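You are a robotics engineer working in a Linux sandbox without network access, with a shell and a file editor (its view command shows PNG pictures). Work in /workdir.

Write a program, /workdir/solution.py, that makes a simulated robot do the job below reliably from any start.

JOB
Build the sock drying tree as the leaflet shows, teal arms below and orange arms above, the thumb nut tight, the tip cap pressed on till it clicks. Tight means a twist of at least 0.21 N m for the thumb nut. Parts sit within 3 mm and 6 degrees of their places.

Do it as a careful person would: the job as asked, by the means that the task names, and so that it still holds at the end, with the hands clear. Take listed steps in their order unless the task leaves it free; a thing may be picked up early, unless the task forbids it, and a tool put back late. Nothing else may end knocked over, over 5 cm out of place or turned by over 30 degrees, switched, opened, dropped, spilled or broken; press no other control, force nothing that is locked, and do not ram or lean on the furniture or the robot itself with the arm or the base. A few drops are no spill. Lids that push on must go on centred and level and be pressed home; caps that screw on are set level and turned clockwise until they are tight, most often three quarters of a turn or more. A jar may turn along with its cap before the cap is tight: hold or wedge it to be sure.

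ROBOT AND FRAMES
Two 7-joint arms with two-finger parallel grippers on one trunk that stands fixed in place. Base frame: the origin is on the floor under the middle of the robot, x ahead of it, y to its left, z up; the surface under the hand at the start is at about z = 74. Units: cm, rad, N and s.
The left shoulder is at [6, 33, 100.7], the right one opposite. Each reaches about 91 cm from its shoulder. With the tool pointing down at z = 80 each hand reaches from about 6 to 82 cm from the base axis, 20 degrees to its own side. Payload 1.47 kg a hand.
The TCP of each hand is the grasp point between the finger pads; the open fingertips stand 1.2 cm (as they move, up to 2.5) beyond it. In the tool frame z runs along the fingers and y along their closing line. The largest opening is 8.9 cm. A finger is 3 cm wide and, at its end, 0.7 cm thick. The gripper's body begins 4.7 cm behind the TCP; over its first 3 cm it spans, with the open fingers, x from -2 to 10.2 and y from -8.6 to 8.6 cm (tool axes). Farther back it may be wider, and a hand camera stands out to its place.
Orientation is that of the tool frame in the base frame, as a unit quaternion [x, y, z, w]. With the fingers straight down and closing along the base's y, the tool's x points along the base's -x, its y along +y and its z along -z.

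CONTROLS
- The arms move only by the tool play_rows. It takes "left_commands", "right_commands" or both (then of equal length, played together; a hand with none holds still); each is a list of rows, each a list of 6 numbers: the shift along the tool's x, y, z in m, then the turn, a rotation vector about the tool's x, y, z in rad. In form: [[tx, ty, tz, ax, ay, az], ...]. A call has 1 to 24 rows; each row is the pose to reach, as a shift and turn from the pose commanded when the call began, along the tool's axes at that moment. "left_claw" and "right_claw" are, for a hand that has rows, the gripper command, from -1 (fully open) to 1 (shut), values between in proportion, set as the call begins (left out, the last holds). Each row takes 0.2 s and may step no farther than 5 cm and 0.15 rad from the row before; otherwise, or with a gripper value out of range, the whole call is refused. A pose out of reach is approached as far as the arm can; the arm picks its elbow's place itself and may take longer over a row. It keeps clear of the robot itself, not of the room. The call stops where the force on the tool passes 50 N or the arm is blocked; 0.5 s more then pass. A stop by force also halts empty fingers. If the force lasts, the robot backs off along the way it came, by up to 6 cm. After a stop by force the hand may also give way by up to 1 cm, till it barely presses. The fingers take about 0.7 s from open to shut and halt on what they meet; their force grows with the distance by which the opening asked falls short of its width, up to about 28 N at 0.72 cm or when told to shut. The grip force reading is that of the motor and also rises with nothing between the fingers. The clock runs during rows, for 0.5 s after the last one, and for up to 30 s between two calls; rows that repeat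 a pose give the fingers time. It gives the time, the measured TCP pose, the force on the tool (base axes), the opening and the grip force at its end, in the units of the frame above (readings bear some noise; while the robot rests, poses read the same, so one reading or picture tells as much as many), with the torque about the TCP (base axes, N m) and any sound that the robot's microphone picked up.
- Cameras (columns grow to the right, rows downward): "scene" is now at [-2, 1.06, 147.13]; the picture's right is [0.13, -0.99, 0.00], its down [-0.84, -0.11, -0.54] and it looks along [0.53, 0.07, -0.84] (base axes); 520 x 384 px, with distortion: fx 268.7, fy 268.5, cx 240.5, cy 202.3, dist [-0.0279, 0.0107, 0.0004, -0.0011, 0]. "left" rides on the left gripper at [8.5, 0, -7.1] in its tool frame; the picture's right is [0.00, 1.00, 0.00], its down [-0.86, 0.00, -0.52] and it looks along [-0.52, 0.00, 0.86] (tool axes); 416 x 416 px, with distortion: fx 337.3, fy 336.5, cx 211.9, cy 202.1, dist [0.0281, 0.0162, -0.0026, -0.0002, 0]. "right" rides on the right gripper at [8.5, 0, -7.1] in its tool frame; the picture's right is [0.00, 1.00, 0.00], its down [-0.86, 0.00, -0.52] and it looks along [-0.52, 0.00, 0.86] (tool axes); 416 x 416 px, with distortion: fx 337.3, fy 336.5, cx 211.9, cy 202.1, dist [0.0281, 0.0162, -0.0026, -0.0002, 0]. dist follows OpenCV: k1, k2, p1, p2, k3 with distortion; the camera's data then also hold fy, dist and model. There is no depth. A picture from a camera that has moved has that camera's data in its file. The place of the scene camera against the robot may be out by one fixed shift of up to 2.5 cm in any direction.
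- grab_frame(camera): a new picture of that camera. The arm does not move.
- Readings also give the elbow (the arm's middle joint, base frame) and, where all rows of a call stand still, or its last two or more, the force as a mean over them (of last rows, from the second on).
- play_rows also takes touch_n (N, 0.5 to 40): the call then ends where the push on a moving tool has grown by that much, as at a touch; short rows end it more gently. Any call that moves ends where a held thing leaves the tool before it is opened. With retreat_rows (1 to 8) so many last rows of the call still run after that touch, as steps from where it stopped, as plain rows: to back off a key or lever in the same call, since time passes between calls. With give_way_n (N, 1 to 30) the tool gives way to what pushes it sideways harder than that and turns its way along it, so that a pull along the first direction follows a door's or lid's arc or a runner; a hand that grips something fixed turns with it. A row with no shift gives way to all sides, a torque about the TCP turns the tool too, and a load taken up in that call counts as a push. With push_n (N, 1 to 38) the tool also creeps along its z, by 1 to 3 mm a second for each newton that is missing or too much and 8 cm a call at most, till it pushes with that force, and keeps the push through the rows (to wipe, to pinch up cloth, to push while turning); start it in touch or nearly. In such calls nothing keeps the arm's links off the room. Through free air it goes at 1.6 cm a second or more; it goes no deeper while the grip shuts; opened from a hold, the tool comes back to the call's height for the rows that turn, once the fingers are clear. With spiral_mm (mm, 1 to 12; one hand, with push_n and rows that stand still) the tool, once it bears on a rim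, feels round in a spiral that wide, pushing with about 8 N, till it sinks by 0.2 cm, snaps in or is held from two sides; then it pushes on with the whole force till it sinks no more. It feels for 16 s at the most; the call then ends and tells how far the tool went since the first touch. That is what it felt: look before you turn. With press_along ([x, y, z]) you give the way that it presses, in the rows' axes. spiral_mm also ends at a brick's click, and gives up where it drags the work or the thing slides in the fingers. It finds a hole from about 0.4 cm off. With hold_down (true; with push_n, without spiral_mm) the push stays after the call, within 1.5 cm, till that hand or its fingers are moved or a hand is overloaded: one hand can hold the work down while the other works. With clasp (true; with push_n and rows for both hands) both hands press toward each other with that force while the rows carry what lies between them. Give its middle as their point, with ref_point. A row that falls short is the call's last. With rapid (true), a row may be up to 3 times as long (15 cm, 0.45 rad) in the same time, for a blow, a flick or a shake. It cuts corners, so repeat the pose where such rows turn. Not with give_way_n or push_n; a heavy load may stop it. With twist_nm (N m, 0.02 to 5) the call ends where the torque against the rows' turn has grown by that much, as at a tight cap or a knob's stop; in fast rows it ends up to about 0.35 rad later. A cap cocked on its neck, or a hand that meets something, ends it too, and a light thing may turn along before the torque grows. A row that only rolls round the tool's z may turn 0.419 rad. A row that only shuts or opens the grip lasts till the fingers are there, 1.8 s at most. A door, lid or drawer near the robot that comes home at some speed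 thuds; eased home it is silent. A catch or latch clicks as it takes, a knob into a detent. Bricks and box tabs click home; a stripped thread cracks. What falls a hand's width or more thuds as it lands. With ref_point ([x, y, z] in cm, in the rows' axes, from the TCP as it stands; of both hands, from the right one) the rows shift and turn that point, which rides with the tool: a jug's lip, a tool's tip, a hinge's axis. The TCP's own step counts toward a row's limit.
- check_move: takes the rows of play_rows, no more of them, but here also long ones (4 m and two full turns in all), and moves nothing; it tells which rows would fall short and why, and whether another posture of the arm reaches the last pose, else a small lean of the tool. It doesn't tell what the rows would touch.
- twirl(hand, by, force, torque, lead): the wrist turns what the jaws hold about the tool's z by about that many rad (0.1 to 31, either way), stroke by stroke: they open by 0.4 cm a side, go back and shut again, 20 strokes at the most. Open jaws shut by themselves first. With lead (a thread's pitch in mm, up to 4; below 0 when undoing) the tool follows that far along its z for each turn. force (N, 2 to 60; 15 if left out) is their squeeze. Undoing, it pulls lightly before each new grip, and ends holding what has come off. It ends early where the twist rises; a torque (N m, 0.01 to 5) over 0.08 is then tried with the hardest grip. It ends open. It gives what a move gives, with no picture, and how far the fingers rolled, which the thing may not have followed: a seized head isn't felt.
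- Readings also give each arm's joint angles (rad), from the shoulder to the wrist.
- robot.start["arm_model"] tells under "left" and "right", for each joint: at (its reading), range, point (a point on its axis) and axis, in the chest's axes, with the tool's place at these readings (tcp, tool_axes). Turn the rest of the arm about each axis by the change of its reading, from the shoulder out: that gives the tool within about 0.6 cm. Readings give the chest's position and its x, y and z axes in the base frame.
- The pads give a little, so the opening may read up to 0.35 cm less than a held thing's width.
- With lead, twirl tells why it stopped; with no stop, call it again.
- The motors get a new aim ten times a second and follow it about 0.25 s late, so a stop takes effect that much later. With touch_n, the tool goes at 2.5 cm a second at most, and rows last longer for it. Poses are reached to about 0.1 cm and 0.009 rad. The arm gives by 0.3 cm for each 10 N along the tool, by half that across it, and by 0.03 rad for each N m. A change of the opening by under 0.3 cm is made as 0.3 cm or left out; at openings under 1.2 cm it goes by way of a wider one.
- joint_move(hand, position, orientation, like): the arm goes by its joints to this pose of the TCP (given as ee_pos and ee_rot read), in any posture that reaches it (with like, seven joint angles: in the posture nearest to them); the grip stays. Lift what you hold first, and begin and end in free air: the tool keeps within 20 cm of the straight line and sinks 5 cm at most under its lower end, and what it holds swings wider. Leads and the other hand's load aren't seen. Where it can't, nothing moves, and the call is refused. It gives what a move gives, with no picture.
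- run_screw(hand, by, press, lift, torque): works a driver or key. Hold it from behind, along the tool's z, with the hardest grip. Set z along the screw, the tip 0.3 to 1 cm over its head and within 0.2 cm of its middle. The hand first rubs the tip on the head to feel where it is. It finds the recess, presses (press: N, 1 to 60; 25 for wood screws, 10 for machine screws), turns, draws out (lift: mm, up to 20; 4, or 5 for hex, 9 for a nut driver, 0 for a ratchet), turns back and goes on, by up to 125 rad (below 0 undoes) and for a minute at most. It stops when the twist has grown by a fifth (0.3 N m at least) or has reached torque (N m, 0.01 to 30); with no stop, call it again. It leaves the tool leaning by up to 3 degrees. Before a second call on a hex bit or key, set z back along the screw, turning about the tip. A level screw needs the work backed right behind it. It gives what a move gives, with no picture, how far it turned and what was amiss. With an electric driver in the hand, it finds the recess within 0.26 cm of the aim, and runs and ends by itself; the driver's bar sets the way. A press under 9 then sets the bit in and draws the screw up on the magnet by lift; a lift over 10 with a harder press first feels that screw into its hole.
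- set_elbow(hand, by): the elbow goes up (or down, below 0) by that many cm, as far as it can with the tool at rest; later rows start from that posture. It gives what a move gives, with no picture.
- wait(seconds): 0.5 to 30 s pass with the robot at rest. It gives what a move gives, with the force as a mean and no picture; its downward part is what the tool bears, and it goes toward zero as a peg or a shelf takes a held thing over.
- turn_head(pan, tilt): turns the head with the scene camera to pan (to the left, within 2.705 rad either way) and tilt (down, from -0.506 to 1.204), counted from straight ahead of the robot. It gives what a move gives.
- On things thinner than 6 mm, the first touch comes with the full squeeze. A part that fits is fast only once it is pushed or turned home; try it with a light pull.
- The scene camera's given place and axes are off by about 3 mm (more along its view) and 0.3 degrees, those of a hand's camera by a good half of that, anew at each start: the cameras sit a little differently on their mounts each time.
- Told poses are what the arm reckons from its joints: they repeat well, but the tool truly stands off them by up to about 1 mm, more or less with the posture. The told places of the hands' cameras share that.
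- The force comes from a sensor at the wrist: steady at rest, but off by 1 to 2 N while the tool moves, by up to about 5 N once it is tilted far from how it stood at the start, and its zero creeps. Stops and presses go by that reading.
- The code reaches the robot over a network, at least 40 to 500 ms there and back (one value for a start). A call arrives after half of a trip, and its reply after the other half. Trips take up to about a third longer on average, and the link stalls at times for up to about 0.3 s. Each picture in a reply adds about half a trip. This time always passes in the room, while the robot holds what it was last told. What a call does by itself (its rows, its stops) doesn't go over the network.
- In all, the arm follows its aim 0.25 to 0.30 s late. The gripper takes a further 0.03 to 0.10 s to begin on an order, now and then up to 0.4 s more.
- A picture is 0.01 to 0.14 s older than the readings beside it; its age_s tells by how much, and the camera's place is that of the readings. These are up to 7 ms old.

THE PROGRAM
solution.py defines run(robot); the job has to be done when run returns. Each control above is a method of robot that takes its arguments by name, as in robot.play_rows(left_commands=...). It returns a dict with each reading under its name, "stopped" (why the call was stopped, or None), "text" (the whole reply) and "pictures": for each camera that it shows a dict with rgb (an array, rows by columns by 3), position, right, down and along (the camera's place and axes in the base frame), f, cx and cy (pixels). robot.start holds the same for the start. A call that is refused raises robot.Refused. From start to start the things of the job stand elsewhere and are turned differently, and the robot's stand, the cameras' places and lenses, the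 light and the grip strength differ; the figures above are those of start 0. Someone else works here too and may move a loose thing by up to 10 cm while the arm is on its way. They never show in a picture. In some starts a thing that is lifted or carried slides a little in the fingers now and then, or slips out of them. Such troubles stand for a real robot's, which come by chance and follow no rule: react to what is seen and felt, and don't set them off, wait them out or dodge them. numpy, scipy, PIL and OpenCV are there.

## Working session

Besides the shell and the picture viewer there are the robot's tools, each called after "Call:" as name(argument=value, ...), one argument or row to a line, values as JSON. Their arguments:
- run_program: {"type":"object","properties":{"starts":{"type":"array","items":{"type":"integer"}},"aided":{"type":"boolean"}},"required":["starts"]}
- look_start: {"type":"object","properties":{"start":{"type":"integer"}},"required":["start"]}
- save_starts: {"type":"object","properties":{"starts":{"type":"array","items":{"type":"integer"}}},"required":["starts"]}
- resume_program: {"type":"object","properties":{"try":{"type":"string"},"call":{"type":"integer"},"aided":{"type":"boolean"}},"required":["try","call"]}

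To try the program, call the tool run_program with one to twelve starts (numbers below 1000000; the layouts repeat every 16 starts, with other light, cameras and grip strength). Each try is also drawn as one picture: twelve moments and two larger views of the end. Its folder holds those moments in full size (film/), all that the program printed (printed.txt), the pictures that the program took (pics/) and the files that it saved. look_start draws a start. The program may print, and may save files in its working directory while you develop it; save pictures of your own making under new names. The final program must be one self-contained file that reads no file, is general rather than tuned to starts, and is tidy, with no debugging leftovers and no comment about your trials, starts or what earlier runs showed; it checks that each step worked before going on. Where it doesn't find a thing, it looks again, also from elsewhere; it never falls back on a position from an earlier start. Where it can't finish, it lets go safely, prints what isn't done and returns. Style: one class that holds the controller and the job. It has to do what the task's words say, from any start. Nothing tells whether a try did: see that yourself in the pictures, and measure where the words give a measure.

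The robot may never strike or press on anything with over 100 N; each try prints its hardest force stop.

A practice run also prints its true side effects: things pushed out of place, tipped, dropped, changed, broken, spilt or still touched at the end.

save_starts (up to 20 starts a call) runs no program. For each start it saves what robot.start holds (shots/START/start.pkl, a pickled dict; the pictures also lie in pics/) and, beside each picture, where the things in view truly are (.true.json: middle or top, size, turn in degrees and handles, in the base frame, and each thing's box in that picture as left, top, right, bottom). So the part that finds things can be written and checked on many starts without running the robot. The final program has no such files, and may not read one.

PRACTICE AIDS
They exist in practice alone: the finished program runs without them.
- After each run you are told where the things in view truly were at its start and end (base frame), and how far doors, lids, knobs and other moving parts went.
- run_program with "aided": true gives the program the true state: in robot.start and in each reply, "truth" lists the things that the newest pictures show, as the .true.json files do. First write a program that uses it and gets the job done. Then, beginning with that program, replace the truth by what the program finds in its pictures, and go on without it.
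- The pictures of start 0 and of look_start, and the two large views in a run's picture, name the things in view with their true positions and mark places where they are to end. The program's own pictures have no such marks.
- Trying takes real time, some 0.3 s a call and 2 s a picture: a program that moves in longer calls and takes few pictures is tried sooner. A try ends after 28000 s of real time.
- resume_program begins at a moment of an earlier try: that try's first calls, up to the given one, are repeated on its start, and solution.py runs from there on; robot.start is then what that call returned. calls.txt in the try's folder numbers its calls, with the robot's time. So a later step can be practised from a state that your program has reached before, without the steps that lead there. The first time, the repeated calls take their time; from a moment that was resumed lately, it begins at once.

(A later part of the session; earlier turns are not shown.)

Call:
run_program(
  starts=[38,41,45,47],
  aided=true,
)

```text
start 38: the program ran to its end; ended at 3208 s after 1542 calls; force stops 0; side effects: none; picture: runs/031_start38/film.png
truly, at the start (base frame, cm): long spacer middle [53.4, 20.9, 78.9], turned 151.0 degrees; teal hub middle [49.6, 40.0, 76.0], turned -93.0 degrees; teal clip arm middle [26.7, 34.0, 77.6], turned -80.0 degrees; teal clip arm middle [37.6, 37.8, 76.9], turned -179.0 degrees; teal clip arm middle [36.3, 28.3, 77.5], turned 90.0 degrees; teal clip arm middle [40.8, 28.3, 77.5], turned 90.0 degrees; lock disc middle [49.3, 27.7, 76.3], turned -90.0 degrees; short spacer middle [58.2, 0.3, 75.4], turned 96.0 degrees; orange hub middle [54.9, -35.6, 75.7], turned -124.0 degrees; orange clip arm middle [27.3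, -20.3, 77.5], turned -90.0 degrees; orange clip arm middle [31.8, -20.3, 77.5], turned -90.0 degrees; orange clip arm middle [27.6, -31.1, 76.9], turned -150.0 degrees; orange clip arm middle [44.6, -18.5, 76.9], turned -89.0 degrees; lock disc middle [49.3, -21.3, 76.3], turned -90.0 degrees; thumb nut middle [26.8, 8.4, 75.9], turned 153.0 degrees; yellow tip cap middle [21.5, 22.2, 75.0], turned -107.0 degrees
truly, at the end (base frame, cm): long spacer middle [36.8, 7.5, 81.9], turned -116.0 degrees; teal hub middle [36.9, 7.5, 86.5], turned -93.0 degrees; teal clip arm middle [36.5, -0.6, 86.4], turned -93.0 degrees; teal clip arm middle [28.8, 7.9, 86.4], turned 177.0 degrees; teal clip arm middle [37.2, 15.5, 86.4], turned 87.0 degrees; teal clip arm middle [44.9, 7.1, 86.4], turned -3.0 degrees; lock disc middle [36.9, 7.5, 88.5], turned -5.0 degrees; short spacer middle [36.8, 7.4, 91.3], turned 10.0 degrees; orange hub middle [36.8, 7.4, 94.6], turned -91.0 degrees; orange clip arm middle [41.4, 2.7, 94.5], turned -47.0 degrees; orange clip arm middle [41.5, 12.0, 94.5], turned 45.0 degrees; orange clip arm middle [32.1, 12.0, 94.5], turned 137.0 degrees; orange clip arm middle [32.1, 2.9, 94.5], turned -136.0 degrees; lock disc middle [36.8, 7.5, 96.6], turned -118.0 degrees; thumb nut middle [36.8, 7.4, 97.6], turned 74.0 degrees; yellow tip cap middle [36.8, 7.4, 99.7], turned -176.0 degrees
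The tree is built.
 real 3980 cpu 491 twist 0.30

start 41: the program ran to its end; ended at 1627 s after 901 calls; force stops 0; side effects: none; picture: runs/031_start41/film.png
truly, at the start (base frame, cm): long spacer middle [67.3, -9.2, 77.7], turned 179.0 degrees; teal hub middle [59.5, 40.4, 76.0], turned -5.0 degrees; teal clip arm middle [37.8, 28.3, 77.5], turned 111.0 degrees; teal clip arm middle [47.6, 41.1, 76.9], turned 148.0 degrees; teal clip arm middle [65.4, 43.8, 75.7], turned 90.0 degrees; teal clip arm middle [50.8, 28.3, 77.5], turned 90.0 degrees; lock disc middle [59.3, 27.7, 76.3], turned -90.0 degrees; short spacer middle [62.9, 11.9, 77.7], turned -99.0 degrees; orange hub middle [61.4, -28.5, 76.0], turned 8.0 degrees; orange clip arm middle [37.3, -20.3, 77.5], turned -90.0 degrees; orange clip arm middle [41.8, -20.3, 77.5], turned -90.0 degrees; orange clip arm middle [48.6, -28.0, 76.9], turned 170.0 degrees; orange clip arm middle [60.9, -39.7, 75.7], turned 5.0 degrees; lock disc middle [59.3, -21.3, 76.3], turned -90.0 degrees; thumb nut middle [35.6, -1.1, 75.9], turned 120.0 degrees; yellow tip cap middle [40.7, -11.1, 76.2], turned -76.0 degrees
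truly, at the end (base frame, cm): long spacer middle [49.8, 3.2, 81.9], turned -27.0 degrees; teal hub middle [49.8, 3.2, 86.5], turned 91.0 degrees; teal clip arm middle [49.9, -4.9, 86.4], turned -89.0 degrees; teal clip arm middle [49.7, 11.3, 86.5], turned 91.0 degrees; teal clip arm middle [41.7, 2.9, 86.5], turned -178.0 degrees; teal clip arm middle [57.8, 3.2, 86.4], turned 0.0 degrees; lock disc middle [49.8, 3.3, 96.6], turned -98.0 degrees; short spacer middle [49.8, 3.1, 91.3], turned 15.0 degrees; orange hub middle [49.8, 3.2, 94.6], turned 180.0 degrees; orange clip arm middle [45.1, 7.7, 94.5], turned 137.0 degrees; orange clip arm middle [45.3, -1.5, 94.5], turned -133.0 degrees; orange clip arm middle [54.5, -1.5, 94.5], turned -45.0 degrees; orange clip arm middle [54.4, 7.9, 94.5], turned 46.0 degrees; lock disc middle [49.8, 3.3, 88.5], turned 58.0 degrees; thumb nut middle [49.8, 3.2, 97.6], turned 68.0 degrees; yellow tip cap middle [37.7, -13.5, 76.2], turned -28.0 degrees
Not done: tip cap
^^^^^^^^^^
  File "solution.py", line 1859, in add
    p=SockTree.add(s,name); show(s,p); print(f'== {len(s.fitted())} t={s.reply["t"]} calls={s.robot.k}')
  File "solution.py", line 1776, in add
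    raise RuntimeError(f"the {name} could not be fitted")
RuntimeError: the tip cap could not be fitted
 real 2175 cpu 144 twist 0.31

start 45: the program ran to its end; ended at 2038 s after 1084 calls; force stops 0; side effects: none; picture: runs/031_start45/film.png
truly, at the start (base frame, cm): long spacer middle [57.6, 4.6, 75.4], turned 91.0 degrees; teal hub middle [51.2, 33.1, 75.7], turned 129.0 degrees; teal clip arm middle [27.3, 18.3, 77.5], turned 90.0 degrees; teal clip arm middle [31.8, 18.3, 77.5], turned 90.0 degrees; teal clip arm middle [38.0, 27.9, 77.3], turned 89.0 degrees; teal clip arm middle [40.8, 18.3, 77.5], turned 90.0 degrees; lock disc middle [49.3, 17.7, 76.3], turned -90.0 degrees; short spacer middle [57.8, -4.0, 75.4], turned -94.0 degrees; orange hub middle [56.8, -42.3, 75.4], turned 100.0 degrees; orange clip arm middle [45.4, -48.7, 75.7], turned -133.0 degrees; orange clip arm middle [27.0, -30.3, 77.5], turned -67.0 degrees; orange clip arm middle [31.5, -38.2, 76.9], turned -176.0 degrees; orange clip arm middle [40.3, -35.1, 77.5], turned 102.0 degrees; lock disc middle [49.3, -31.3, 76.3], turned -90.0 degrees; thumb nut middle [39.6, -19.2, 75.9], turned 65.0 degrees; yellow tip cap middle [44.7, -22.6, 76.2], turned -178.0 degrees
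truly, at the end (base frame, cm): long spacer middle [39.8, -6.5, 81.9], turned -90.0 degrees; teal hub middle [39.8, -6.5, 86.5], turned 177.0 degrees; teal clip arm middle [40.2, 1.5, 86.4], turned 87.0 degrees; teal clip arm middle [47.8, -6.9, 86.4], turned -3.0 degrees; teal clip arm middle [31.7, -6.0, 86.4], turned 177.0 degrees; teal clip arm middle [39.3, -14.5, 86.4], turned -93.0 degrees; lock disc middle [39.8, -6.5, 96.6], turned -95.0 degrees; short spacer middle [39.7, -6.6, 91.3], turned -10.0 degrees; orange hub middle [39.8, -6.5, 94.6], turned 174.0 degrees; orange clip arm middle [44.8, -2.3, 94.5], turned 41.0 degrees; orange clip arm middle [44.1, -11.5, 94.5], turned -48.0 degrees; orange clip arm middle [36.0, -1.2, 94.5], turned 124.0 degrees; orange clip arm middle [34.5, -10.4, 94.5], turned -145.0 degrees; lock disc middle [39.7, -6.6, 88.5], turned 74.0 degrees; thumb nut middle [39.8, -6.5, 97.6], turned -6.0 degrees; yellow tip cap middle [39.8, -6.5, 99.7], turned -130.0 degrees
The tree is built.
 real 2901 cpu 201 twist 0.32

start 47: the program ran to its end; ended at 1496 s after 901 calls; force stops 0; side effects: none; picture: runs/031_start47/film.png
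truly, at the start (base frame, cm): long spacer middle [59.3, 26.9, 77.7], turned 41.0 degrees; teal hub middle [53.2, 31.3, 76.0], turned 0.0 degrees; teal clip arm middle [27.3, 23.3, 77.5], turned 90.0 degrees; teal clip arm middle [31.1, 32.3, 76.9], turned 5.0 degrees; teal clip arm middle [36.3, 23.3, 77.5], turned 90.0 degrees; teal clip arm middle [40.8, 23.3, 77.5], turned 90.0 degrees; lock disc middle [49.3, 22.7, 76.3], turned -90.0 degrees; short spacer middle [51.1, 1.0, 77.7], turned -177.0 degrees; orange hub middle [57.5, -33.5, 74.8], turned -97.0 degrees; orange clip arm middle [27.3, -25.4, 77.5], turned -90.0 degrees; orange clip arm middle [40.2, -34.6, 76.9], turned -167.0 degrees; orange clip arm middle [47.1, -42.6, 75.7], turned -11.0 degrees; orange clip arm middle [40.8, -25.4, 77.5], turned -90.0 degrees; lock disc middle [49.3, -26.3, 76.3], turned -90.0 degrees; thumb nut middle [37.5, -16.6, 75.9], turned 23.0 degrees; yellow tip cap middle [24.9, 3.8, 76.2], turned -94.0 degrees
truly, at the end (base frame, cm): long spacer middle [39.9, -1.8, 81.9], turned 127.0 degrees; teal hub middle [39.8, -1.8, 86.5], turned 90.0 degrees; teal clip arm middle [39.9, 6.3, 86.4], turned 90.0 degrees; teal clip arm middle [39.8, -9.8, 86.4], turned -90.0 degrees; teal clip arm middle [31.7, -1.8, 86.5], turned -180.0 degrees; lock disc middle [39.8, -1.7, 96.6], turned -179.0 degrees; short spacer middle [39.8, -1.7, 91.3], turned 177.0 degrees; orange hub middle [39.8, -1.8, 94.6], turned 1.0 degrees; orange clip arm middle [44.5, -6.4, 94.5], turned -44.0 degrees; orange clip arm middle [35.0, -6.4, 94.5], turned -137.0 degrees; orange clip arm middle [35.2, 2.9, 94.5], turned 134.0 degrees; orange clip arm middle [44.4, 2.8, 94.5], turned 45.0 degrees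; lock disc middle [39.9, -1.8, 88.5], turned 72.0 degrees; thumb nut middle [39.8, -1.8, 97.6], turned 48.0 degrees; yellow tip cap middle [39.8, -1.8, 99.7], turned -159.0 degrees
The tree is built.
 real 2163 cpu 183 twist 0.29
```

```bash
cd /workdir; for r in 41 45; do echo "## $r"; grep "^ST\|^[ABC] \| sides\|twists\|twirl" runs/031_start$r/log.txt | cut -c1-170 | awk '/ST placed/,0' | sed 's/  */ /g'; done
```

```text
## 41
ST placed tw=0.01 [ 0.4 -0.4 -0.5] lo:-90/0@96.7 long:-28 o1:2/3 o3:2/3 o5:2/3 o7:2/3 oH:2/0 tH:0/0 th:122/0@98.3
A slow
ST stroke 5.12 left 0.70 tw=0.04 [ 0.3 -0.4 -0.2] lo:-90/0@96.7 long:-28 o1:2/3 o3:2/3 o5:2/3 o7:2/3 oH:2/0 tH:0/0 th:-175/0@98.2
ST stroke 5.11 left 0.60 tw=0.04 [ 0.2 -0.5 -0.2] lo:-90/0@96.7 long:-28 o1:2/3 o3:2/3 o5:2/3 o7:2/3 oH:2/0 tH:0/0 th:-110/0@98.1
ST stroke 5.11 left 0.49 tw=0.01 [ 0. -0.7 -0.1] lo:-90/0@96.7 long:-28 o1:2/3 o3:2/3 o5:2/3 o7:2/3 oH:2/0 tH:0/0 th:-46/0@98.0
ST stroke 5.10 left 0.39 tw=0.04 [ 3.5 -0.5 -0.1] lo:-90/0@96.7 long:-28 o1:2/3 o3:2/3 o5:2/3 o7:2/3 oH:2/0 tH:0/0 th:19/0@97.9
ST stroke 5.11 left 0.29 tw=0.04 [ 2.8 -0.4 -0.2] lo:-90/0@96.7 long:-28 o1:2/3 o3:2/3 o5:2/3 o7:2/3 oH:2/0 tH:0/0 th:83/0@97.8
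ST stroke 5.10 left 0.19 tw=0.01 [ 0.3 -0.8 -0.3] lo:-91/0@96.7 long:-28 o1:2/2 o3:2/2 o5:2/2 o7:2/2 oH:2/0 tH:0/0 th:154/0@97.7
ST stroke 5.10 left 0.08 tw=0.02 [ 0.3 -0.2 -0.1] lo:-96/0@96.6 long:-28 o1:1/0 o3:-1/0 o5:-1/0 o7:2/0 oH:1/0 tH:0/0 th:-142/0@97.6
ST stroke 2.04 left 0.02 tw=-0.07 [ 0.3 -0.4 0. ] lo:-97/0@96.6 long:-28 o1:0/0 o3:-2/0 o5:-3/0 o7:1/0 oH:0/0 tH:0/0 th:106/0@97.6
ST gripped tw=-0.01 [ 2.1 -1.7 -0.4] lo:-97/0@96.6 long:-28 o1:0/0 o3:-2/0 o5:-3/0 o7:1/0 oH:0/0 tH:0/0 th:106/0@97.6
ST slow 0.10 tw=0.12 [ 0.6 -0.5 0.2] lo:-97/0@96.6 long:-28 o1:0/0 o3:-2/0 o5:-3/0 o7:1/0 oH:0/0 tH:0/0 th:101/0@97.6
ST slow 0.20 tw=0.12 [ 0.3 0. -0.2] lo:-98/0@96.6 long:-28 o1:0/0 o3:-2/0 o5:-3/0 o7:1/0 oH:0/0 tH:0/0 th:95/0@97.6
ST slow 0.30 tw=0.14 [-0.1 -0.6 -0.2] lo:-98/0@96.6 long:-28 o1:0/0 o3:-2/0 o5:-3/0 o7:1/0 oH:0/0 tH:0/0 th:89/0@97.6
ST slow 0.40 tw=0.19 [-0.1 -0.5 -0.3] lo:-98/0@96.6 long:-28 o1:0/0 o3:-2/0 o5:-3/0 o7:0/0 oH:0/0 tH:0/0 th:84/0@97.6
ST slow 0.50 tw=0.24 [-0.1 -0.6 -0.2] lo:-98/0@96.6 long:-28 o1:-1/0 o3:-2/0 o5:-3/0 o7:0/0 oH:0/0 tH:0/0 th:78/0@97.6
ST slow 0.60 tw=0.25 [-0.1 -0.2 -0.1] lo:-98/0@96.6 long:-28 o1:-1/0 o3:-2/0 o5:-3/0 o7:0/0 oH:0/0 tH:0/0 th:73/0@97.6
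ST slow 0.70 tw=0.17 [ 0.2 -0.7 -0.5] lo:-98/0@96.6 long:-28 o1:-1/0 o3:-2/0 o5:-3/0 o7:0/0 oH:0/0 tH:0/0 th:73/0@97.6
ST slow 0.80 tw=0.09 [ 0.4 -0.7 -0.1] lo:-98/0@96.6 long:-28 o1:-1/0 o3:-2/0 o5:-3/0 o7:0/0 oH:0/0 tH:0/0 th:73/0@97.6
ST slow 0.90 tw=0.25 [-0.1 -0.5 0.1] lo:-99/0@96.6 long:-28 o1:-1/0 o3:-2/0 o5:-3/0 o7:0/0 oH:0/0 tH:0/0 th:72/0@97.6
ST slow 1.00 tw=0.32 [-0.3 0. 0.1] lo:-99/0@96.6 long:-28 o1:-1/0 o3:-3/0 o5:-3/0 o7:0/0 oH:0/0 tH:0/0 th:67/0@97.6
ST open tw=0.02 [-0.1 -0.3 -0.2] lo:-99/0@96.6 long:-28 o1:-1/0 o3:-3/0 o5:-3/0 o7:0/0 oH:0/0 tH:0/0 th:67/0@97.6
B twirl
ST loose tw=0.01 [ 0.1 -0.3 -0.3] lo:-89/0@96.7 long:-28 o1:3/2 o3:0/2 o5:0/2 o7:3/2 oH:1/0 tH:0/0 th:143/0@97.7
 1518/105 sides errors=[0.14 -0.13 -0.14 0.09]
ST straight tw=0.02 [-0.1 -0.4 0. ] lo:-89/0@96.7 long:-28 o1:3/2 o3:0/2 o5:0/2 o7:3/2 oH:1/0 tH:0/0 th:143/0@97.7
ST stroke 5.13 left 0.15 tw=0.05 [ 0.9 -0.4 0.2] lo:-96/0@96.6 long:-28 o1:1/0 o3:-2/0 o5:-4/0 o7:1/0 oH:0/0 tH:0/0 th:-154/0@97.6
ST stroke 1.66 left 0.05 tw=-0.07 [0.8 0.4 0.5] lo:-98/0@96.6 long:-28 o1:0/0 o3:-3/0 o5:-5/0 o7:0/0 oH:-1/0 tH:0/0 th:110/0@97.6
ST twirled tw=0.01 [ 0.1 -0.5 -0.2] lo:-98/0@96.6 long:-28 o1:0/0 o3:-3/0 o5:-5/0 o7:0/0 oH:-1/0 tH:0/0 th:69/0@97.6
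 1665/106 twists twists=[0 0.3] zero=0.01
ST tried tw=0.01 [ 0. -0.4 -0.1] lo:-99/0@96.6 long:-28 o1:0/0 o3:-4/0 o5:-5/0 o7:0/0 oH:-1/0 tH:0/0 th:67/0@97.6
C snug nip fast
ST loose tw=0.01 [-0.2 -0.4 -0.1] lo:-90/0@96.7 long:-28 o1:2/2 o3:-1/2 o5:-1/2 o7:2/2 oH:0/0 tH:0/0 th:143/0@97.7
 1768/107 sides errors=[0.04 -0.24 -0.24 0.01]
 1794/109 sides errors=[0.07 0.05 -0.1 0.06]
ST straight tw=0.02 [-0.2 -0.4 -0.2] lo:-89/0@96.7 long:-28 o1:3/2 o3:0/2 o5:1/2 o7:2/2 oH:2/0 tH:0/0 th:143/0@97.7
ST stroke 5.12 left 0.15 tw=0.05 [-0.1 -0.2 -0.1] lo:-97/0@96.6 long:-28 o1:1/0 o3:-2/0 o5:-2/0 o7:0/0 oH:0/0 tH:0/0 th:-154/0@97.6
ST stroke 2.02 left 0.05 tw=-0.11 [-0.5 -0.1 -0.3] lo:-99/0@96.6 long:-28 o1:0/0 o3:1/0 o5:-6/0 o7:-2/0 oH:-2/0 tH:0/0 th:92/0@97.6
 1884/111 sides errors=[-0.27 -0.56 -0.03 -0.19]
 1910/113 sides errors=[-0.24 -0.04 -0 -0.16]
 1935/115 sides errors=[-0.02 0.14 0.17 0.01]
ST straight tw=0.01 [-0.3 -0.4 -0.6] lo:-97/0@96.6 long:-27 o1:1/0 o3:3/0 o5:2/0 o7:0/0 oH:0/0 tH:1/0 th:94/0@97.6
ST own 0.33 True tw=-0.18 [ 0. -0.5 -0.3] lo:-98/0@96.6 long:-27 o1:1/0 o3:3/0 o5:2/0 o7:0/0 oH:0/0 tH:1/0 th:74/0@97.6
ST open tw=0.01 [-0.3 -0.6 -0.4] lo:-97/0@96.6 long:-27 o1:1/0 o3:3/0 o5:2/0 o7:0/0 oH:0/0 tH:1/0 th:74/0@97.6
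 1985/115 twists twists=[0 0.25 0.31] zero=0.01
ST tried tw=0.01 [-0.2 -0.4 -0.3] lo:-98/0@96.6 long:-27 o1:1/0 o3:2/0 o5:2/0 o7:0/0 oH:0/0 tH:1/0 th:68/0@97.6
## 45
ST placed tw=-0.01 [ 0.1 0.2 -0.2] lo:-75/0@96.7 long:-87 o1:1/3 o3:1/3 o5:1/3 o7:1/3 oH:1/0 tH:0/0 th:80/0@98.3 weig:-90
A slow
ST stroke 4.67 left 0.69 tw=0.01 [-3.3 -2.7 0.1] lo:-75/0@96.7 long:-87 o1:1/3 o3:1/3 o5:1/3 o7:1/3 oH:1/0 tH:0/0 th:147/0@98.2 weig:-90
ST stroke 4.41 left 0.59 tw=0.01 [-3.3 -1.8 0.4] lo:-75/0@96.7 long:-87 o1:1/3 o3:1/3 o5:1/3 o7:1/3 oH:1/0 tH:0/0 th:-130/0@98.1 weig:-90
ST stroke 4.41 left 0.52 tw=0.02 [-2.7 -3.2 0.1] lo:-75/0@96.7 long:-87 o1:1/3 o3:1/3 o5:1/3 o7:1/3 oH:1/0 tH:0/0 th:-46/0@98.0 weig:-90
ST stroke 4.43 left 0.42 tw=0.01 [-2.1 -2.7 0. ] lo:-75/0@96.7 long:-88 o1:1/3 o3:1/3 o5:1/3 o7:1/3 oH:1/0 tH:0/0 th:41/0@97.9 weig:-90
ST stroke 4.43 left 0.33 tw=0.02 [-2.3 -3.4 0. ] lo:-75/0@96.7 long:-88 o1:1/3 o3:1/3 o5:1/3 o7:1/3 oH:1/0 tH:0/0 th:132/0@97.9 weig:-90
ST stroke 4.43 left 0.23 tw=0.02 [-4.4 1.4 1.8] lo:-76/0@96.7 long:-88 o1:1/3 o3:0/3 o5:0/3 o7:1/4 oH:0/0 tH:0/0 th:-138/0@97.8 weig:-91
ST stroke 4.46 left 0.07 tw=0.02 [-3.6 1.1 -0.1] lo:-82/0@96.7 long:-88 o1:0/0 o3:-1/0 o5:-1/0 o7:0/1 oH:0/0 tH:-1/0 th:-48/0@97.7 weig:-91
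ST stroke 4.47 left 0.04 tw=0.03 [-3.7 2. 0. ] lo:-89/0@96.6 long:-89 o1:-3/0 o3:-6/0 o5:-7/0 o7:-3/0 oH:-3/0 tH:-1/0 th:42/0@97.6 weig:-92
ST stroke 0.40 left 0.05 tw=-0.10 [0.1 0.4 0.1] lo:-87/0@96.6 long:-89 o1:-3/0 o3:-9/0 o5:-5/0 o7:2/0 oH:-4/0 tH:-2/0 th:28/0@97.6 weig:-92
ST gripped tw=0.01 [-0.2 0.7 0. ] lo:-87/0@96.6 long:-89 o1:-3/0 o3:-8/0 o5:-5/0 o7:2/0 oH:-4/0 tH:-2/0 th:28/0@97.6 weig:-92
ST slow 0.10 tw=0.12 [-2.2 1.1 0. ] lo:-87/0@96.6 long:-89 o1:-3/0 o3:-8/0 o5:-5/0 o7:2/0 oH:-4/0 tH:-2/0 th:22/0@97.6 weig:-92
ST slow 0.20 tw=0.17 [-2.4 2. 0.7] lo:-88/0@96.6 long:-89 o1:-3/0 o3:-9/0 o5:-6/0 o7:2/0 oH:-4/0 tH:-2/0 th:17/0@97.6 weig:-92
ST slow 0.30 tw=0.18 [-2.8 3.2 1.5] lo:-88/0@96.6 long:-89 o1:-3/0 o3:-9/0 o5:-6/0 o7:2/0 oH:-4/0 tH:-2/0 th:11/0@97.6 weig:-92
ST slow 0.40 tw=0.21 [-2.1 3.3 0.7] lo:-88/0@96.6 long:-89 o1:-4/0 o3:-9/0 o5:-6/0 o7:1/0 oH:-4/0 tH:-2/0 th:5/0@97.6 weig:-92
ST slow 0.50 tw=0.20 [-2.6 3.5 1.1] lo:-88/0@96.6 long:-89 o1:-4/0 o3:-9/0 o5:-6/0 o7:1/0 oH:-4/0 tH:-2/0 th:0/0@97.6 weig:-92
ST slow 0.60 tw=0.28 [-1.2 3.3 0.3] lo:-89/0@96.6 long:-89 o1:-4/0 o3:-9/0 o5:-6/0 o7:1/0 oH:-4/0 tH:-2/0 th:-6/0@97.6 weig:-92
ST open tw=0.00 [0.1 0.2 0. ] lo:-89/0@96.6 long:-89 o1:-4/0 o3:-9/0 o5:-6/0 o7:1/0 oH:-5/0 tH:-2/0 th:-6/0@97.6 weig:-92
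B twirl
ST loose tw=0.00 [ 0.7 -0.3 -0.2] lo:-82/0@96.7 long:-89 o1:-2/2 o3:-5/2 o5:-4/3 o7:-2/2 oH:-3/0 tH:-2/0 th:76/0@97.7 weig:-92
 2096/169 sides errors=[-0.6 -0.59 -0.42 -0.38]
 2124/171 sides errors=[0.15 0.24 0.17 0.07]
 2149/173 sides errors=[-0.03 -0.15 -0.37 -0.37]
 2174/175 sides errors=[0.23 0.17 0.22 0.07]
 2199/176 sides errors=[-0.18 -0.46 -0.45 -0.36]
 2221/178 sides errors=[-0.03 0.02 -0.05 -0.22]
ST straight tw=0.00 [ 0.4 0.3 -0.3] lo:-78/0@96.7 long:-89 o1:-1/2 o3:1/2 o5:1/2 o7:1/3 oH:1/0 tH:-2/0 th:76/0@97.7
ST stroke 4.65 left 0.17 tw=0.02 [ 3.6 -0.5 0.1] lo:-86/0@96.6 long:-89 o1:-2/0 o3:-2/0 o5:-4/0 o7:-1/0 oH:-1/0 tH:-2/0 th:145/0@97.6
ST stroke 2.23 left 0.07 tw=-0.12 [ 1.4 0.7 -0.1] lo:-88/0@96.6 long:-89 o1:-3/0 o3:-3/0 o5:-5/0 o7:-2/0 oH:-1/0 tH:-2/0 th:1/0@97.6
ST twirled tw=0.00 [ 0.2 0.4 -0.4] lo:-89/0@96.6 long:-89 o1:-3/0 o3:-3/0 o5:-5/0 o7:-2/0 oH:-1/0 tH:-2/0 th:-10/0@97.6
 2392/178 twists twists=[0 0.24 0.2 0.19 0.14 0.09 0.03 -0.03 0.27] zero=0.00
ST tried tw=0.01 [ 0.2 -0.1 -0.3] lo:-89/0@96.6 long:-89 o1:-4/0 o3:-4/0 o5:-5/0 o7:-3/0 oH:-2/0 tH:-2/0 th:-12/0@97.5
C snug nip fast
ST loose tw=-0.01 [ 0.2 0.2 -0.1] lo:-81/0@96.7 long:-89 o1:-1/2 o3:-2/2 o5:-2/2 o7:0/2 oH:-1/0 tH:-2/0 th:70/0@97.7
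 2493/180 sides errors=[-0.4 -0.37 -0.15 -0.18]
 2520/182 sides errors=[0.09 -0.06 0.03 -0.06]
ST straight tw=-0.01 [-0.1 0.4 -0.4] lo:-79/0@96.7 long:-89 o1:1/2 o3:0/2 o5:2/2 o7:2/2 oH:1/0 tH:-2/0 th:70/0@97.7
ST stroke 4.87 left 0.15 tw=0.03 [ 1. -2.9 0.1] lo:-88/0@96.6 long:-90 o1:-1/0 o3:-4/0 o5:-3/0 o7:0/0 oH:0/0 tH:-2/0 th:135/0@97.6
ST stroke 2.05 left 0.05 tw=-0.13 [ 0.3 -0.1 -0.5] lo:-94/0@96.6 long:-90 o1:-3/0 o3:-10/0 o5:-10/0 o7:-2/0 oH:-6/0 tH:-2/0 th:27/0@97.6
 2622/184 sides errors=[-0.97 -1.05 -0.42 -0.49]
 2645/186 sides errors=[-0.95 -1.03 -0.43 -0.56]
 2663/188 sides errors=[-0.95 -1.04 -0.42 -0.57]
 2681/190 sides errors=[-0.95 -1.03 -0.42 -0.55]
 2699/191 sides errors=[-0.95 -1.02 -0.43 -0.56]
 2717/193 sides errors=[-0.95 -1.03 -0.43 -0.57]
ST straight tw=-0.01 [ 0. -0.2 -0.7] lo:-94/0@96.6 long:-90 o1:-3/0 o3:-10/0 o5:-10/0 o7:-2/0 oH:-6/0 tH:-2/0 th:27/0@97.6
ST own 0.49 True tw=-0.05 [-0.3 0.1 -0.5] lo:-95/0@96.6 long:-90 o1:-4/0 o3:-11/0 o5:-10/0 o7:-3/0 oH:-6/0 tH:-3/0 th:-3/0@97.6
ST open tw=-0.01 [ 0. 0.4 -0.6] lo:-95/0@96.6 long:-90 o1:-4/0 o3:-11/0 o5:-10/0 o7:-3/0 oH:-6/0 tH:-3/0 th:-3/0@97.6
 2776/193 twists twists=[0 0.32] zero=-0.01
ST tried tw=-0.01 [-0.1 0.2 -0.7] lo:-95/0@96.6 long:-90 o1:-4/0 o3:-11/0 o5:-10/0 o7:-3/0 oH:-6/0 tH:-3/0 th:-6/0@97.6
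```

```bash
cd /workdir && for r in 38 47; do echo "## $r"; grep "^ST\|^[ABC] \| sides\|twists\|twirl" runs/031_start$r/log.txt | awk '/ST placed/,0' | grep -v "left 0.[3-7]\|gripped\|ST open" | sed 's/  */ /g; s/@9[0-9].[0-9]//g; s/long:[-0-9]* //; s/^ST //; s/\/0//g' | cut -c1-150; done; echo; awk '/ 2622\/184/,/ 2663\/188/' runs/031_start45/log.txt | cut -c1-150
```

```text
## 38
placed tw=0.01 [ 0.8 0.2 -0.1] lo:-105 o1:0/3 o3:0/3 o5:0/3 o7:0/3 oH:0 tH:-2 th:113
A slow
stroke 4.55 left 0.21 tw=-0.01 [ 1.7 0.5 -0.6] lo:-106 o1:0/3 o3:0/3 o5:0/3 o7:0/3 oH:0 tH:-3 th:-117
stroke 4.55 left 0.11 tw=0.01 [ 1.3 0.5 -0.5] lo:-111 o1:0 o3:-1 o5:0 o7:0 oH:0 tH:-3 th:-37
stroke 3.48 left 0.03 tw=-0.16 [ 0.9 1.1 -0.3] lo:-115 o1:-1 o3:-1 o5:-1 o7:-1 oH:-1 tH:-3 th:103
slow 0.10 tw=0.17 [1.1 0. 0. ] lo:-115 o1:-2 o3:-1 o5:-1 o7:-1 oH:-1 tH:-3 th:98
slow 0.20 tw=0.25 [ 1.7 -0.4 -0.3] lo:-115 o1:-2 o3:-1 o5:-1 o7:-2 oH:-1 tH:-3 th:92
slow 0.30 tw=0.33 [ 0.7 0.4 -0.2] lo:-115 o1:-2 o3:-1 o5:-1 o7:-2 oH:-1 tH:-3 th:87
B twirl
loose tw=0.02 [ 1.3 0.3 -0.5] lo:-107 o1:0/3 o3:0/3 o5:0/3 o7:0/3 oH:0 tH:-3 th:159
 2964/373 sides errors=[-0.12 -0.19 -0.25 -0.17]
 2993/375 sides errors=[-0.02 -0.03 -0.09 -0.01]
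straight tw=0.02 [ 1.6 0.3 -0.8] lo:-106 o1:1/3 o3:1/3 o5:1/3 o7:1/3 oH:1 tH:-2 th:159
stroke 4.75 left 0.21 tw=0.06 [ 4. 1.1 -0.2] lo:-113 o1:0 o3:0 o5:0 o7:0 oH:0 tH:-2 th:-127
stroke 1.84 left 0.11 tw=-0.03 [ 0.5 -0.4 0.1] lo:-115 o1:-1 o3:-1 o5:-1 o7:-1 oH:-1 tH:-2 th:113
twirled tw=0.03 [ 1. 0.2 -0.4] lo:-115 o1:-1 o3:-1 o5:-1 o7:-1 oH:-1 tH:-2 th:87
 3138/375 twists twists=[0 0.31] zero=0.03
tried tw=0.02 [ 1.3 0.2 -0.5] lo:-116 o1:-1 o3:-1 o5:-1 o7:-1 oH:-1 tH:-2 th:84
C snug nip fast
loose tw=0.03 [ 1.7 0.2 -0.8] lo:-108 o1:0/3 o3:0/3 o5:0/3 o7:0/3 oH:0 tH:-2 th:159
 3259/377 sides errors=[-0.08 -0.13 -0.2 -0.1]
 3292/379 sides errors=[-0.02 -0.06 -0.09 -0.01]
straight tw=0.02 [ 0.9 0.3 -0.4] lo:-108 o1:1/3 o3:1/3 o5:1/3 o7:1/3 oH:1 tH:-2 th:159
stroke 4.80 left 0.15 tw=0.05 [ 3.9 -1.1 -0.4] lo:-116 o1:-1 o3:-1 o5:-1 o7:-1 oH:-1 tH:-3 th:-129
stroke 2.12 left 0.06 tw=0.01 [ 2.1 -0.7 0. ] lo:-118 o1:-1 o3:-1 o5:-1 o7:-1 oH:-1 tH:-3 th:99
 3402/381 sides errors=[-0.18 -0.19 -0.28 -0.2]
 3432/383 sides errors=[-0.11 -0.14 -0.05 -0.11]
 3455/385 sides errors=[-0.08 0.02 -0.03 -0.1]
straight tw=0.02 [ 1.4 0.1 -0.4] lo:-117 o1:1 o3:1 o5:-1 o7:-1 oH:0 tH:-2 th:100
own 0.39 True tw=-0.18 [1.9 0.7 0. ] lo:-118 o1:0 o3:0 o5:-1 o7:-1 oH:-1 tH:-3 th:83
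 3523/385 twists twists=[0 0.25 0.26 0.3] zero=0.02
tried tw=0.02 [1.3 0.2 0.2] lo:-118 o1:0 o3:0 o5:-1 o7:-1 oH:-1 tH:-3 th:74
 3905/488 spiral got=[0.02 -0.26 -1.75] why=ght hand): it sank and bears again, or is held from two sides; the com
## 47
placed tw=-0.03 [1.2 0.1 0.4] lo:-165 o1:1/3 o3:1/3 o5:1/3 o7:1/3 oH:1 tH:0 th:111
A slow
stroke 5.19 left 0.26 tw=0.00 [1. 0.2 0.4] lo:-165 o1:1/3 o3:1/3 o5:1/3 o7:1/3 oH:1 tH:0 th:66
stroke 5.19 left 0.15 tw=-0.04 [ 0.7 -0.2 0.3] lo:-166 o1:1/2 o3:1/2 o5:1/2 o7:1/2 oH:1 tH:0 th:129
stroke 5.18 left 0.05 tw=-0.03 [1.7 1. 0.3] lo:-173 o1:0 o3:-1 o5:-2 o7:0 oH:1 tH:0 th:-169
stroke 1.88 left 0.01 tw=-0.14 [0.7 0.6 0.4] lo:-175 o1:0 o3:-2 o5:-3 o7:-1 oH:0 tH:0 th:83
slow 0.10 tw=0.09 [ 1. -0.3 0.3] lo:-175 o1:-1 o3:-2 o5:-3 o7:-1 oH:0 tH:0 th:77
slow 0.20 tw=0.13 [1.2 0. 0.1] lo:-175 o1:-1 o3:-2 o5:-3 o7:-1 oH:0 tH:0 th:72
slow 0.30 tw=0.16 [1.2 0.1 0.2] lo:-175 o1:-1 o3:-2 o5:-3 o7:-1 oH:0 tH:0 th:66
slow 0.40 tw=0.18 [1.2 0. 0.1] lo:-175 o1:-1 o3:-2 o5:-3 o7:-1 oH:0 tH:0 th:60
slow 0.50 tw=0.27 [1.3 0. 0.2] lo:-175 o1:-1 o3:-2 o5:-3 o7:-1 oH:0 tH:0 th:55
B twirl
loose tw=-0.02 [0.7 0. 0.1] lo:-166 o1:1/3 o3:1/3 o5:0/2 o7:2/2 oH:1 tH:0 th:136
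 1636/163 sides errors=[-0.01 -0.09 0.04 -0.11]
straight tw=-0.01 [1. 0.3 0.6] lo:-166 o1:1/3 o3:1/3 o5:0/2 o7:2/2 oH:1 tH:0 th:136
stroke 5.20 left 0.15 tw=0.02 [0.9 3. 0.4] lo:-178 o1:-1 o3:-7 o5:-6 o7:3 oH:-2 tH:0 th:-162
stroke 2.18 left 0.05 tw=-0.12 [1. 0. 0.1] lo:-180 o1:-2 o3:-6 o5:-5 o7:2 oH:-2 tH:0 th:75
twirled tw=-0.03 [ 1.1 -0.1 0.1] lo:-180 o1:-2 o3:-6 o5:-5 o7:2 oH:-2 tH:0 th:50
 1772/163 twists twists=[0 0.28] zero=-0.03
tried tw=-0.03 [ 1.2 -0.2 0.1] lo:-180 o1:-2 o3:-6 o5:-5 o7:2 oH:-2 tH:0 th:48
C snug nip fast
loose tw=-0.02 [ 1.2 -0.1 0.1] lo:-171 o1:1/2 o3:-1/2 o5:-1/2 o7:2/2 oH:0 tH:0 th:129
 1862/165 sides errors=[-0.04 -0.28 0.05 -0.22]
 1885/167 sides errors=[0.08 0.05 0.13 0.05]
straight tw=-0.01 [0.8 0.4 0.6] lo:-170 o1:2/2 o3:1/2 o5:2/2 o7:2/2 oH:2 tH:0 th:129
stroke 5.19 left 0.15 tw=-0.03 [0.7 0.3 0.3] lo:-178 o1:1 o3:-1 o5:-1 o7:1 oH:1 tH:0 th:-169
stroke 1.90 left 0.05 tw=-0.09 [0.8 0. 0.3] lo:-179 o1:0 o3:-1 o5:-2 o7:1 oH:1 tH:0 th:82
 1969/168 sides errors=[-0.01 -0.07 0.02 -0.18]
straight tw=0.00 [0.7 0.3 0.5] lo:-179 o1:0 o3:-1 o5:-2 o7:1 oH:1 tH:0 th:82
own 0.54 True tw=-0.20 [0.6 0.4 0.4] lo:-179 o1:0 o3:-1 o5:-2 o7:0 oH:1 tH:0 th:51
 2019/168 twists twists=[0 0.29] zero=-0.01
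tried tw=-0.01 [0.9 0. 0.4] lo:-179 o1:0 o3:-1 o5:-2 o7:0 oH:1 tH:0 th:48

 2622/184 arm match=0.83 filled=0.66 step=[0.05 -0.2 -0.05 -1.19 -0.16 -3.17]
 2622/184 sides errors=[-0.97 -1.05 -0.42 -0.49]
   PLAY failed left 954 short [ 39.57  42.   111.98] gap 8.89
 2635/184 close failed error=[0.1 -0.01 -2.09 -0.16 0.18 0.06]
 2643/185 stand match=0.80 count=375 shift=[-0.23 0.01 0.03]
 2644/185 arm match=0.86 filled=0.81 step=[0.04 -0.13 0 0.04 -0.51 -9.85]
 2644/185 arm match=0.75 filled=0.83 step=[0.01 -0.19 0.01 -0.3 0.07 -10.06]
 2645/186 arm match=0.81 filled=0.75 step=[0.02 -0.2 -0.04 0.84 -0.94 -2.14]
 2645/186 arm match=0.91 filled=0.80 step=[0.05 -0.26 -0.03 -1.3 0.13 -3.18]
 2645/186 sides errors=[-0.95 -1.03 -0.43 -0.56]
 2653/186 close failed error=[-0.01 0.09 -1.92 0.06 -0.08 -0.19]
 2662/186 stand match=0.82 count=373 shift=[0.01 -0.01 0.03]
 2662/187 arm match=0.88 filled=0.81 step=[0.06 -0.12 -0 0.44 -0.18 -9.91]
 2662/187 arm match=0.77 filled=0.84 step=[0.01 -0.19 -0.01 -0.07 0.08 -10.17]
 2663/187 arm match=0.79 filled=0.75 step=[0.01 -0.19 -0.05 0.82 -1 -2.15]
 2663/188 arm match=0.93 filled=0.80 step=[0.06 -0.26 -0.03 -1.39 0.62 -3.38]
```

```bash
cd /workdir && cat > lg.sh <<'EOF'
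#!/bin/bash
# unusual lines of a run's log
grep -v "^ST\|stand match=0.[6-9]\|stand match=1\|confirm step\|^    \|grip views=1 match=0.[6-9]\|grip views=1 match=1\| sink got\| touch caught\|stroke left\| arm match=0.[5-9]\| arm match=1\|heard: thud\|twirl why=st rose\|^   [a-z]* [a-z]* .*\] .* [0-9]*$\| push force\|heard: snap\|follow match=0.[6-9]" runs/$1/log.txt | sed 's/why=.*//' | cut -c1-${2:-140}
EOF
for r in 38 41 45 47; do echo "## $r"; ./lg.sh 031_start$r 230 | grep -v "^==\| pick name\| sides\|twists\| spiral got" | awk '{k=$2 $3 $4 $5 $6; if(k==last){n++}else{if(n)print "  ..x" n; n=0; print}; last=k}' | head -40; done
```

```text
## 38
 217/42 stand match=0.57 count=250 shift=[0.11 -0.04 -0.02]
   slow travel False 21 [26.38 -8.41 84.07]
 296/72 put down name=short spacer at=[58.26 0.35 75.34]
 357/85 put down name=thumb nut at=[29.63 18.32 75.63]
 535/106 stand match=0.56 count=192 shift=[-0.15 0.02 -0.05]
 774/145 no plan name=teal arm at=[33.74 3.22 81.08] axis=[-0.3 -0.11 0.95]
 788/149 not there match=0.21 count=92 filled=0.39 seen=3.67
   PLAY failed left 532 short [31.15  2.6  90.78] gap 1.0
 838/152 stand match=0.12 count=222 shift=[-0.08 0 -0]
   PLAY failed left 537 short [ 29.04   7.32 110.69] gap 1.0
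 880/156 put down name=teal arm at=[41.7 -29.65 78.02]
   slow travel False 4 [ 36.44  -3.37 112.88]
   slow travel False 6 [ 38.17  -0.62 112.88]
   slow travel False 19 [ 23.51   9.44 115.58]
   slow travel False 9 [ 25.79   7.18 112.88]
   slow travel False 11 [ 19.7   13.22 120.08]
 1254/228 grip views=2 match=0.90 count=132 change=[0.05 0.03 -0.68 0.03 -4.5 -0.07]
 1747/243 grip views=2 match=0.66 count=102 change=[0.06 0.02 -0.04 -0.01 0.42 -0.02]
 1894/256 no plan name=orange arm at=[49.22 14.63 76.87] axis=[-0.17 -0.93 0.33]
 1906/260 wrong width gap=0.00
 1908/260 close failed error=[-0.02 0.04 -0.03 -0.23 0.04 -0.03]
 1917/260 no plan name=orange arm at=[48.17 14.59 76.42] axis=[-0.18 -0.98 0]
 1937/264 wrong width gap=0.00
 1946/264 close failed error=[0.04 0.08 -0.29 0.05 0.3 0.23]
 1957/265 no plan name=orange arm at=[47.97 16 75.79] axis=[-0.2 -0.98 0.04]
 1980/271 meeting at=[39.42 -18.19 89.05] grasp=[3 0 1.29]
 2194/288 no plan name=thumb nut at=[29.64 18.16 75.62] axis=[0.02 0 1]
 2256/308 no plan name=thumb nut at=[29.44 17.96 76.08] axis=[-0.12 -0.31 0.94]
   slow travel False 5 [28.68 20.09 83.02]
 2296/326 no plan name=thumb nut at=[29.58 18.16 75.4] axis=[0.05 -0 1]
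 2349/353 come near at=[20.13 23.23 85.13]
   slow travel True 19 [20.13 23.23 85.13]
   PLAY failed right 1091 short [ 39.99 -41.52 112.05] gap 8.88
 2383/363 come near at=[31.03 19.44 93.77]
   slow travel True 4 [31.03 19.44 93.77]
   PLAY failed right 1111 short [ 34.69   9.6  114.25] gap 4.88
A slow
B twirl
 -0.712]
right_elbow: [14.4, -28.5, 128.9]
## 41
   PLAY failed left 116 stopped in row 8 (left hand): the held thing left the tool; the commanded pose is now the measured one [59.9  30.25 95.08] gap 0.0
 178/31 dropped name=teal hub at=[59.9 30.25 95.08]
 185/31 moved name=teal hub by=[0.08 5.12 -1.19]
 271/41 put down name=thumb nut at=[37.68 16.23 75.78]
 431/54 come near at=[43.55 3.26 92.65]
   PLAY failed right 459 stopped in row 7 (right hand): the held thing left the tool; the commanded pose is now the measured one [ 53.25 -20.29  88.77] gap 0.0
 790/70 dropped name=orange arm at=[53.25 -20.29 88.77]
A slow
B twirl
   slow travel False 12 [ 48.77   0.86 120.2 ]
joint angles: [-0.234, -0.412, -0.021, 2.005, -0.005, 1.546, -2.349]
right_elbow: [-0.82, -31.5, 129.61]
chest position: [0.0, -0.01, 100.72]
chest axes: [[1.0, 0.0, 0.0], [0.0, 1.0, 0.0], [0.0, 0.0, 1.0]]
head pan, tilt: [0.002, 1.002]
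fingers rolled: 0.733
strokes: 2
stopped: the twist at the wrist rose to the torque asked for
C snug nip fast
   PLAY failed right 806 stopped in row 3 (right hand): the held thing left the tool; the commanded pose is now the measured one [ 41.89 -10.96  89.48] gap 0.0
 2028/123 dropped name=tip cap at=[41.89 -10.96 89.48]
 2038/124 moved name=tip cap by=[-4.06 -2.33 -0.91]
 2047/125 no plan name=tip cap at=[37.54 -13.38 76.1] axis=[-0 0.02 -1]
 2058/127 no plan name=tip cap at=[37.61 -13.47 76.29] axis=[-0 -0.01 -1]
 2068/128 no plan name=tip cap at=[37.63 -13.5 76.3] axis=[0 -0 -1]
 2078/129 no plan name=tip cap at=[37.64 -13.49 76.32] axis=[0.01 -0.01 -1]
 2089/131 no plan name=tip cap at=[37.63 -13.49 76.28] axis=[-0 -0 -1]
 2099/132 no plan name=tip cap at=[37.64 -13.48 76.3] axis=[-0 -0 -1]
 2107/134 no plan name=tip cap at=[37.63 -13.48 76.3] axis=[-0 -0 -1]
 2117/135 no plan name=tip cap at=[37.61 -13.49 76.28] axis=[-0 -0.01 -1]
 2128/137 no plan name=tip cap at=[37.64 -13.5 76.31] axis=[-0 -0 -1]
  ..x1
 2147/140 no plan name=tip cap at=[37.58 -13.41 76.1] axis=[0 -0 -1]
Traceback (most recent call last):
  File "solution.py", line 1946, in run
  File "solution.py", line 1801, in build
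  File "solution.py", line 1859, in add
  File "solution.py", line 1776, in add
RuntimeError: the tip cap could not be fitted

## 45
   slow travel True 6 [ 39.92  -5.49 105.73]
 301/51 put down name=short spacer at=[49.81 26.3 77.54]
 363/67 put down name=thumb nut at=[31.87 -21.78 75.85]
 388/77 not there match=0.32 count=31 filled=0.00 seen=4.69
   PLAY failed right 249 short [47.34 -6.6  92.79] gap 2.17
 704/96 review name=tip cap filled=0.00 seen=13.17
 721/105 come near at=[33.78 2.37 99.45]
   slow travel True 9 [33.78  2.37 99.45]
 911/113 not there match=0.34 count=155 filled=0.90 seen=27.11
 918/114 review name=thumb nut filled=0.11 seen=2.24
 1488/159 come near at=[33.06 -23.34 94.33]
   slow travel True 11 [ 33.06 -23.34  94.33]
A slow
B twirl
_joint angles: [-0.199, -0.41, -0.049, 2.004, -0.014, 1.548, -2.342]
right_elbow: [-0.81, -31.91, 129.7]
chest position: [0.0, -0.01, 100.71]
chest axes: [[1.0, 0.0, 0.0], [0.0, 1.0, 0.0], [0.0, 0.0, 1.0]]
head pan, tilt: [0.002, 1.002]
fingers rolled: 0.454
strokes: 2
stopped: the twist at the wrist rose to the torque asked for
C snug nip fast
   PLAY failed left 954 short [ 39.57  42.   111.98] gap 8.89
 2635/184 close failed error=[0.1 -0.01 -2.09 -0.16 0.18 0.06]
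 2653/186 close failed error=[-0.01 0.09 -1.92 0.06 -0.08 -0.19]
 2670/188 close failed error=[-0.04 -0.09 -1.94 0.19 0.25 -0.09]
 2689/190 close failed error=[0 0.01 -1.95 0.06 -0.05 0.17]
 2707/191 close failed error=[0 0.02 -1.97 -0.11 -0.22 0.02]
## 47
 229/35 put down name=short spacer at=[27.82 -14.86 77.76]
 274/44 put down name=thumb nut at=[49.9 -36.94 75.77]
 353/91 not there match=0.09 count=35 filled=1.00 seen=0.00
 391/93 grip views=2 match=0.92 count=173 change=[0.02 -0.01 -0.04 -0 3.85 0.02]
 401/93 grip views=2 match=0.94 count=178 change=[0.04 -0 -0.06 -0.04 3.88 -0.04]
 410/94 grip views=2 match=0.95 count=177 change=[0.02 -0 -0.06 -0.07 3.99 -0.04]
 421/94 grip views=2 match=0.94 count=178 change=[0.03 0.01 -0.04 -0.09 3.84 -0.04]
 438/96 put down name=teal arm at=[45.81 33.11 78.26]
 445/97 review name=tip cap filled=0.00 seen=2.11
 1012/142 stand match=0.59 count=256 shift=[-0 -0.01 0.06]
A slow
B twirl
.0
right_joint angles: [0.447, -0.047, 0.291, 2.0, 0.014, 1.194, -0.553]
right_elbow: [8.61, -30.09, 130.19]
chest position: [-0.0, -0.01, 100.7]
chest axes: [[1.0, 0.0, 0.0], [0.0, 1.0, 0.0], [0.0, 0.0, 1.0]]
head pan, tilt: [0.0, 1.0]
fingers rolled: 0.401
strokes: 2
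stopped: the twist at the wrist rose to the torque asked for
C snug nip fast
 2041/173 come near at=[32.01 9.08 94.63]
   slow travel True 4 [32.01  9.08 94.63]
```

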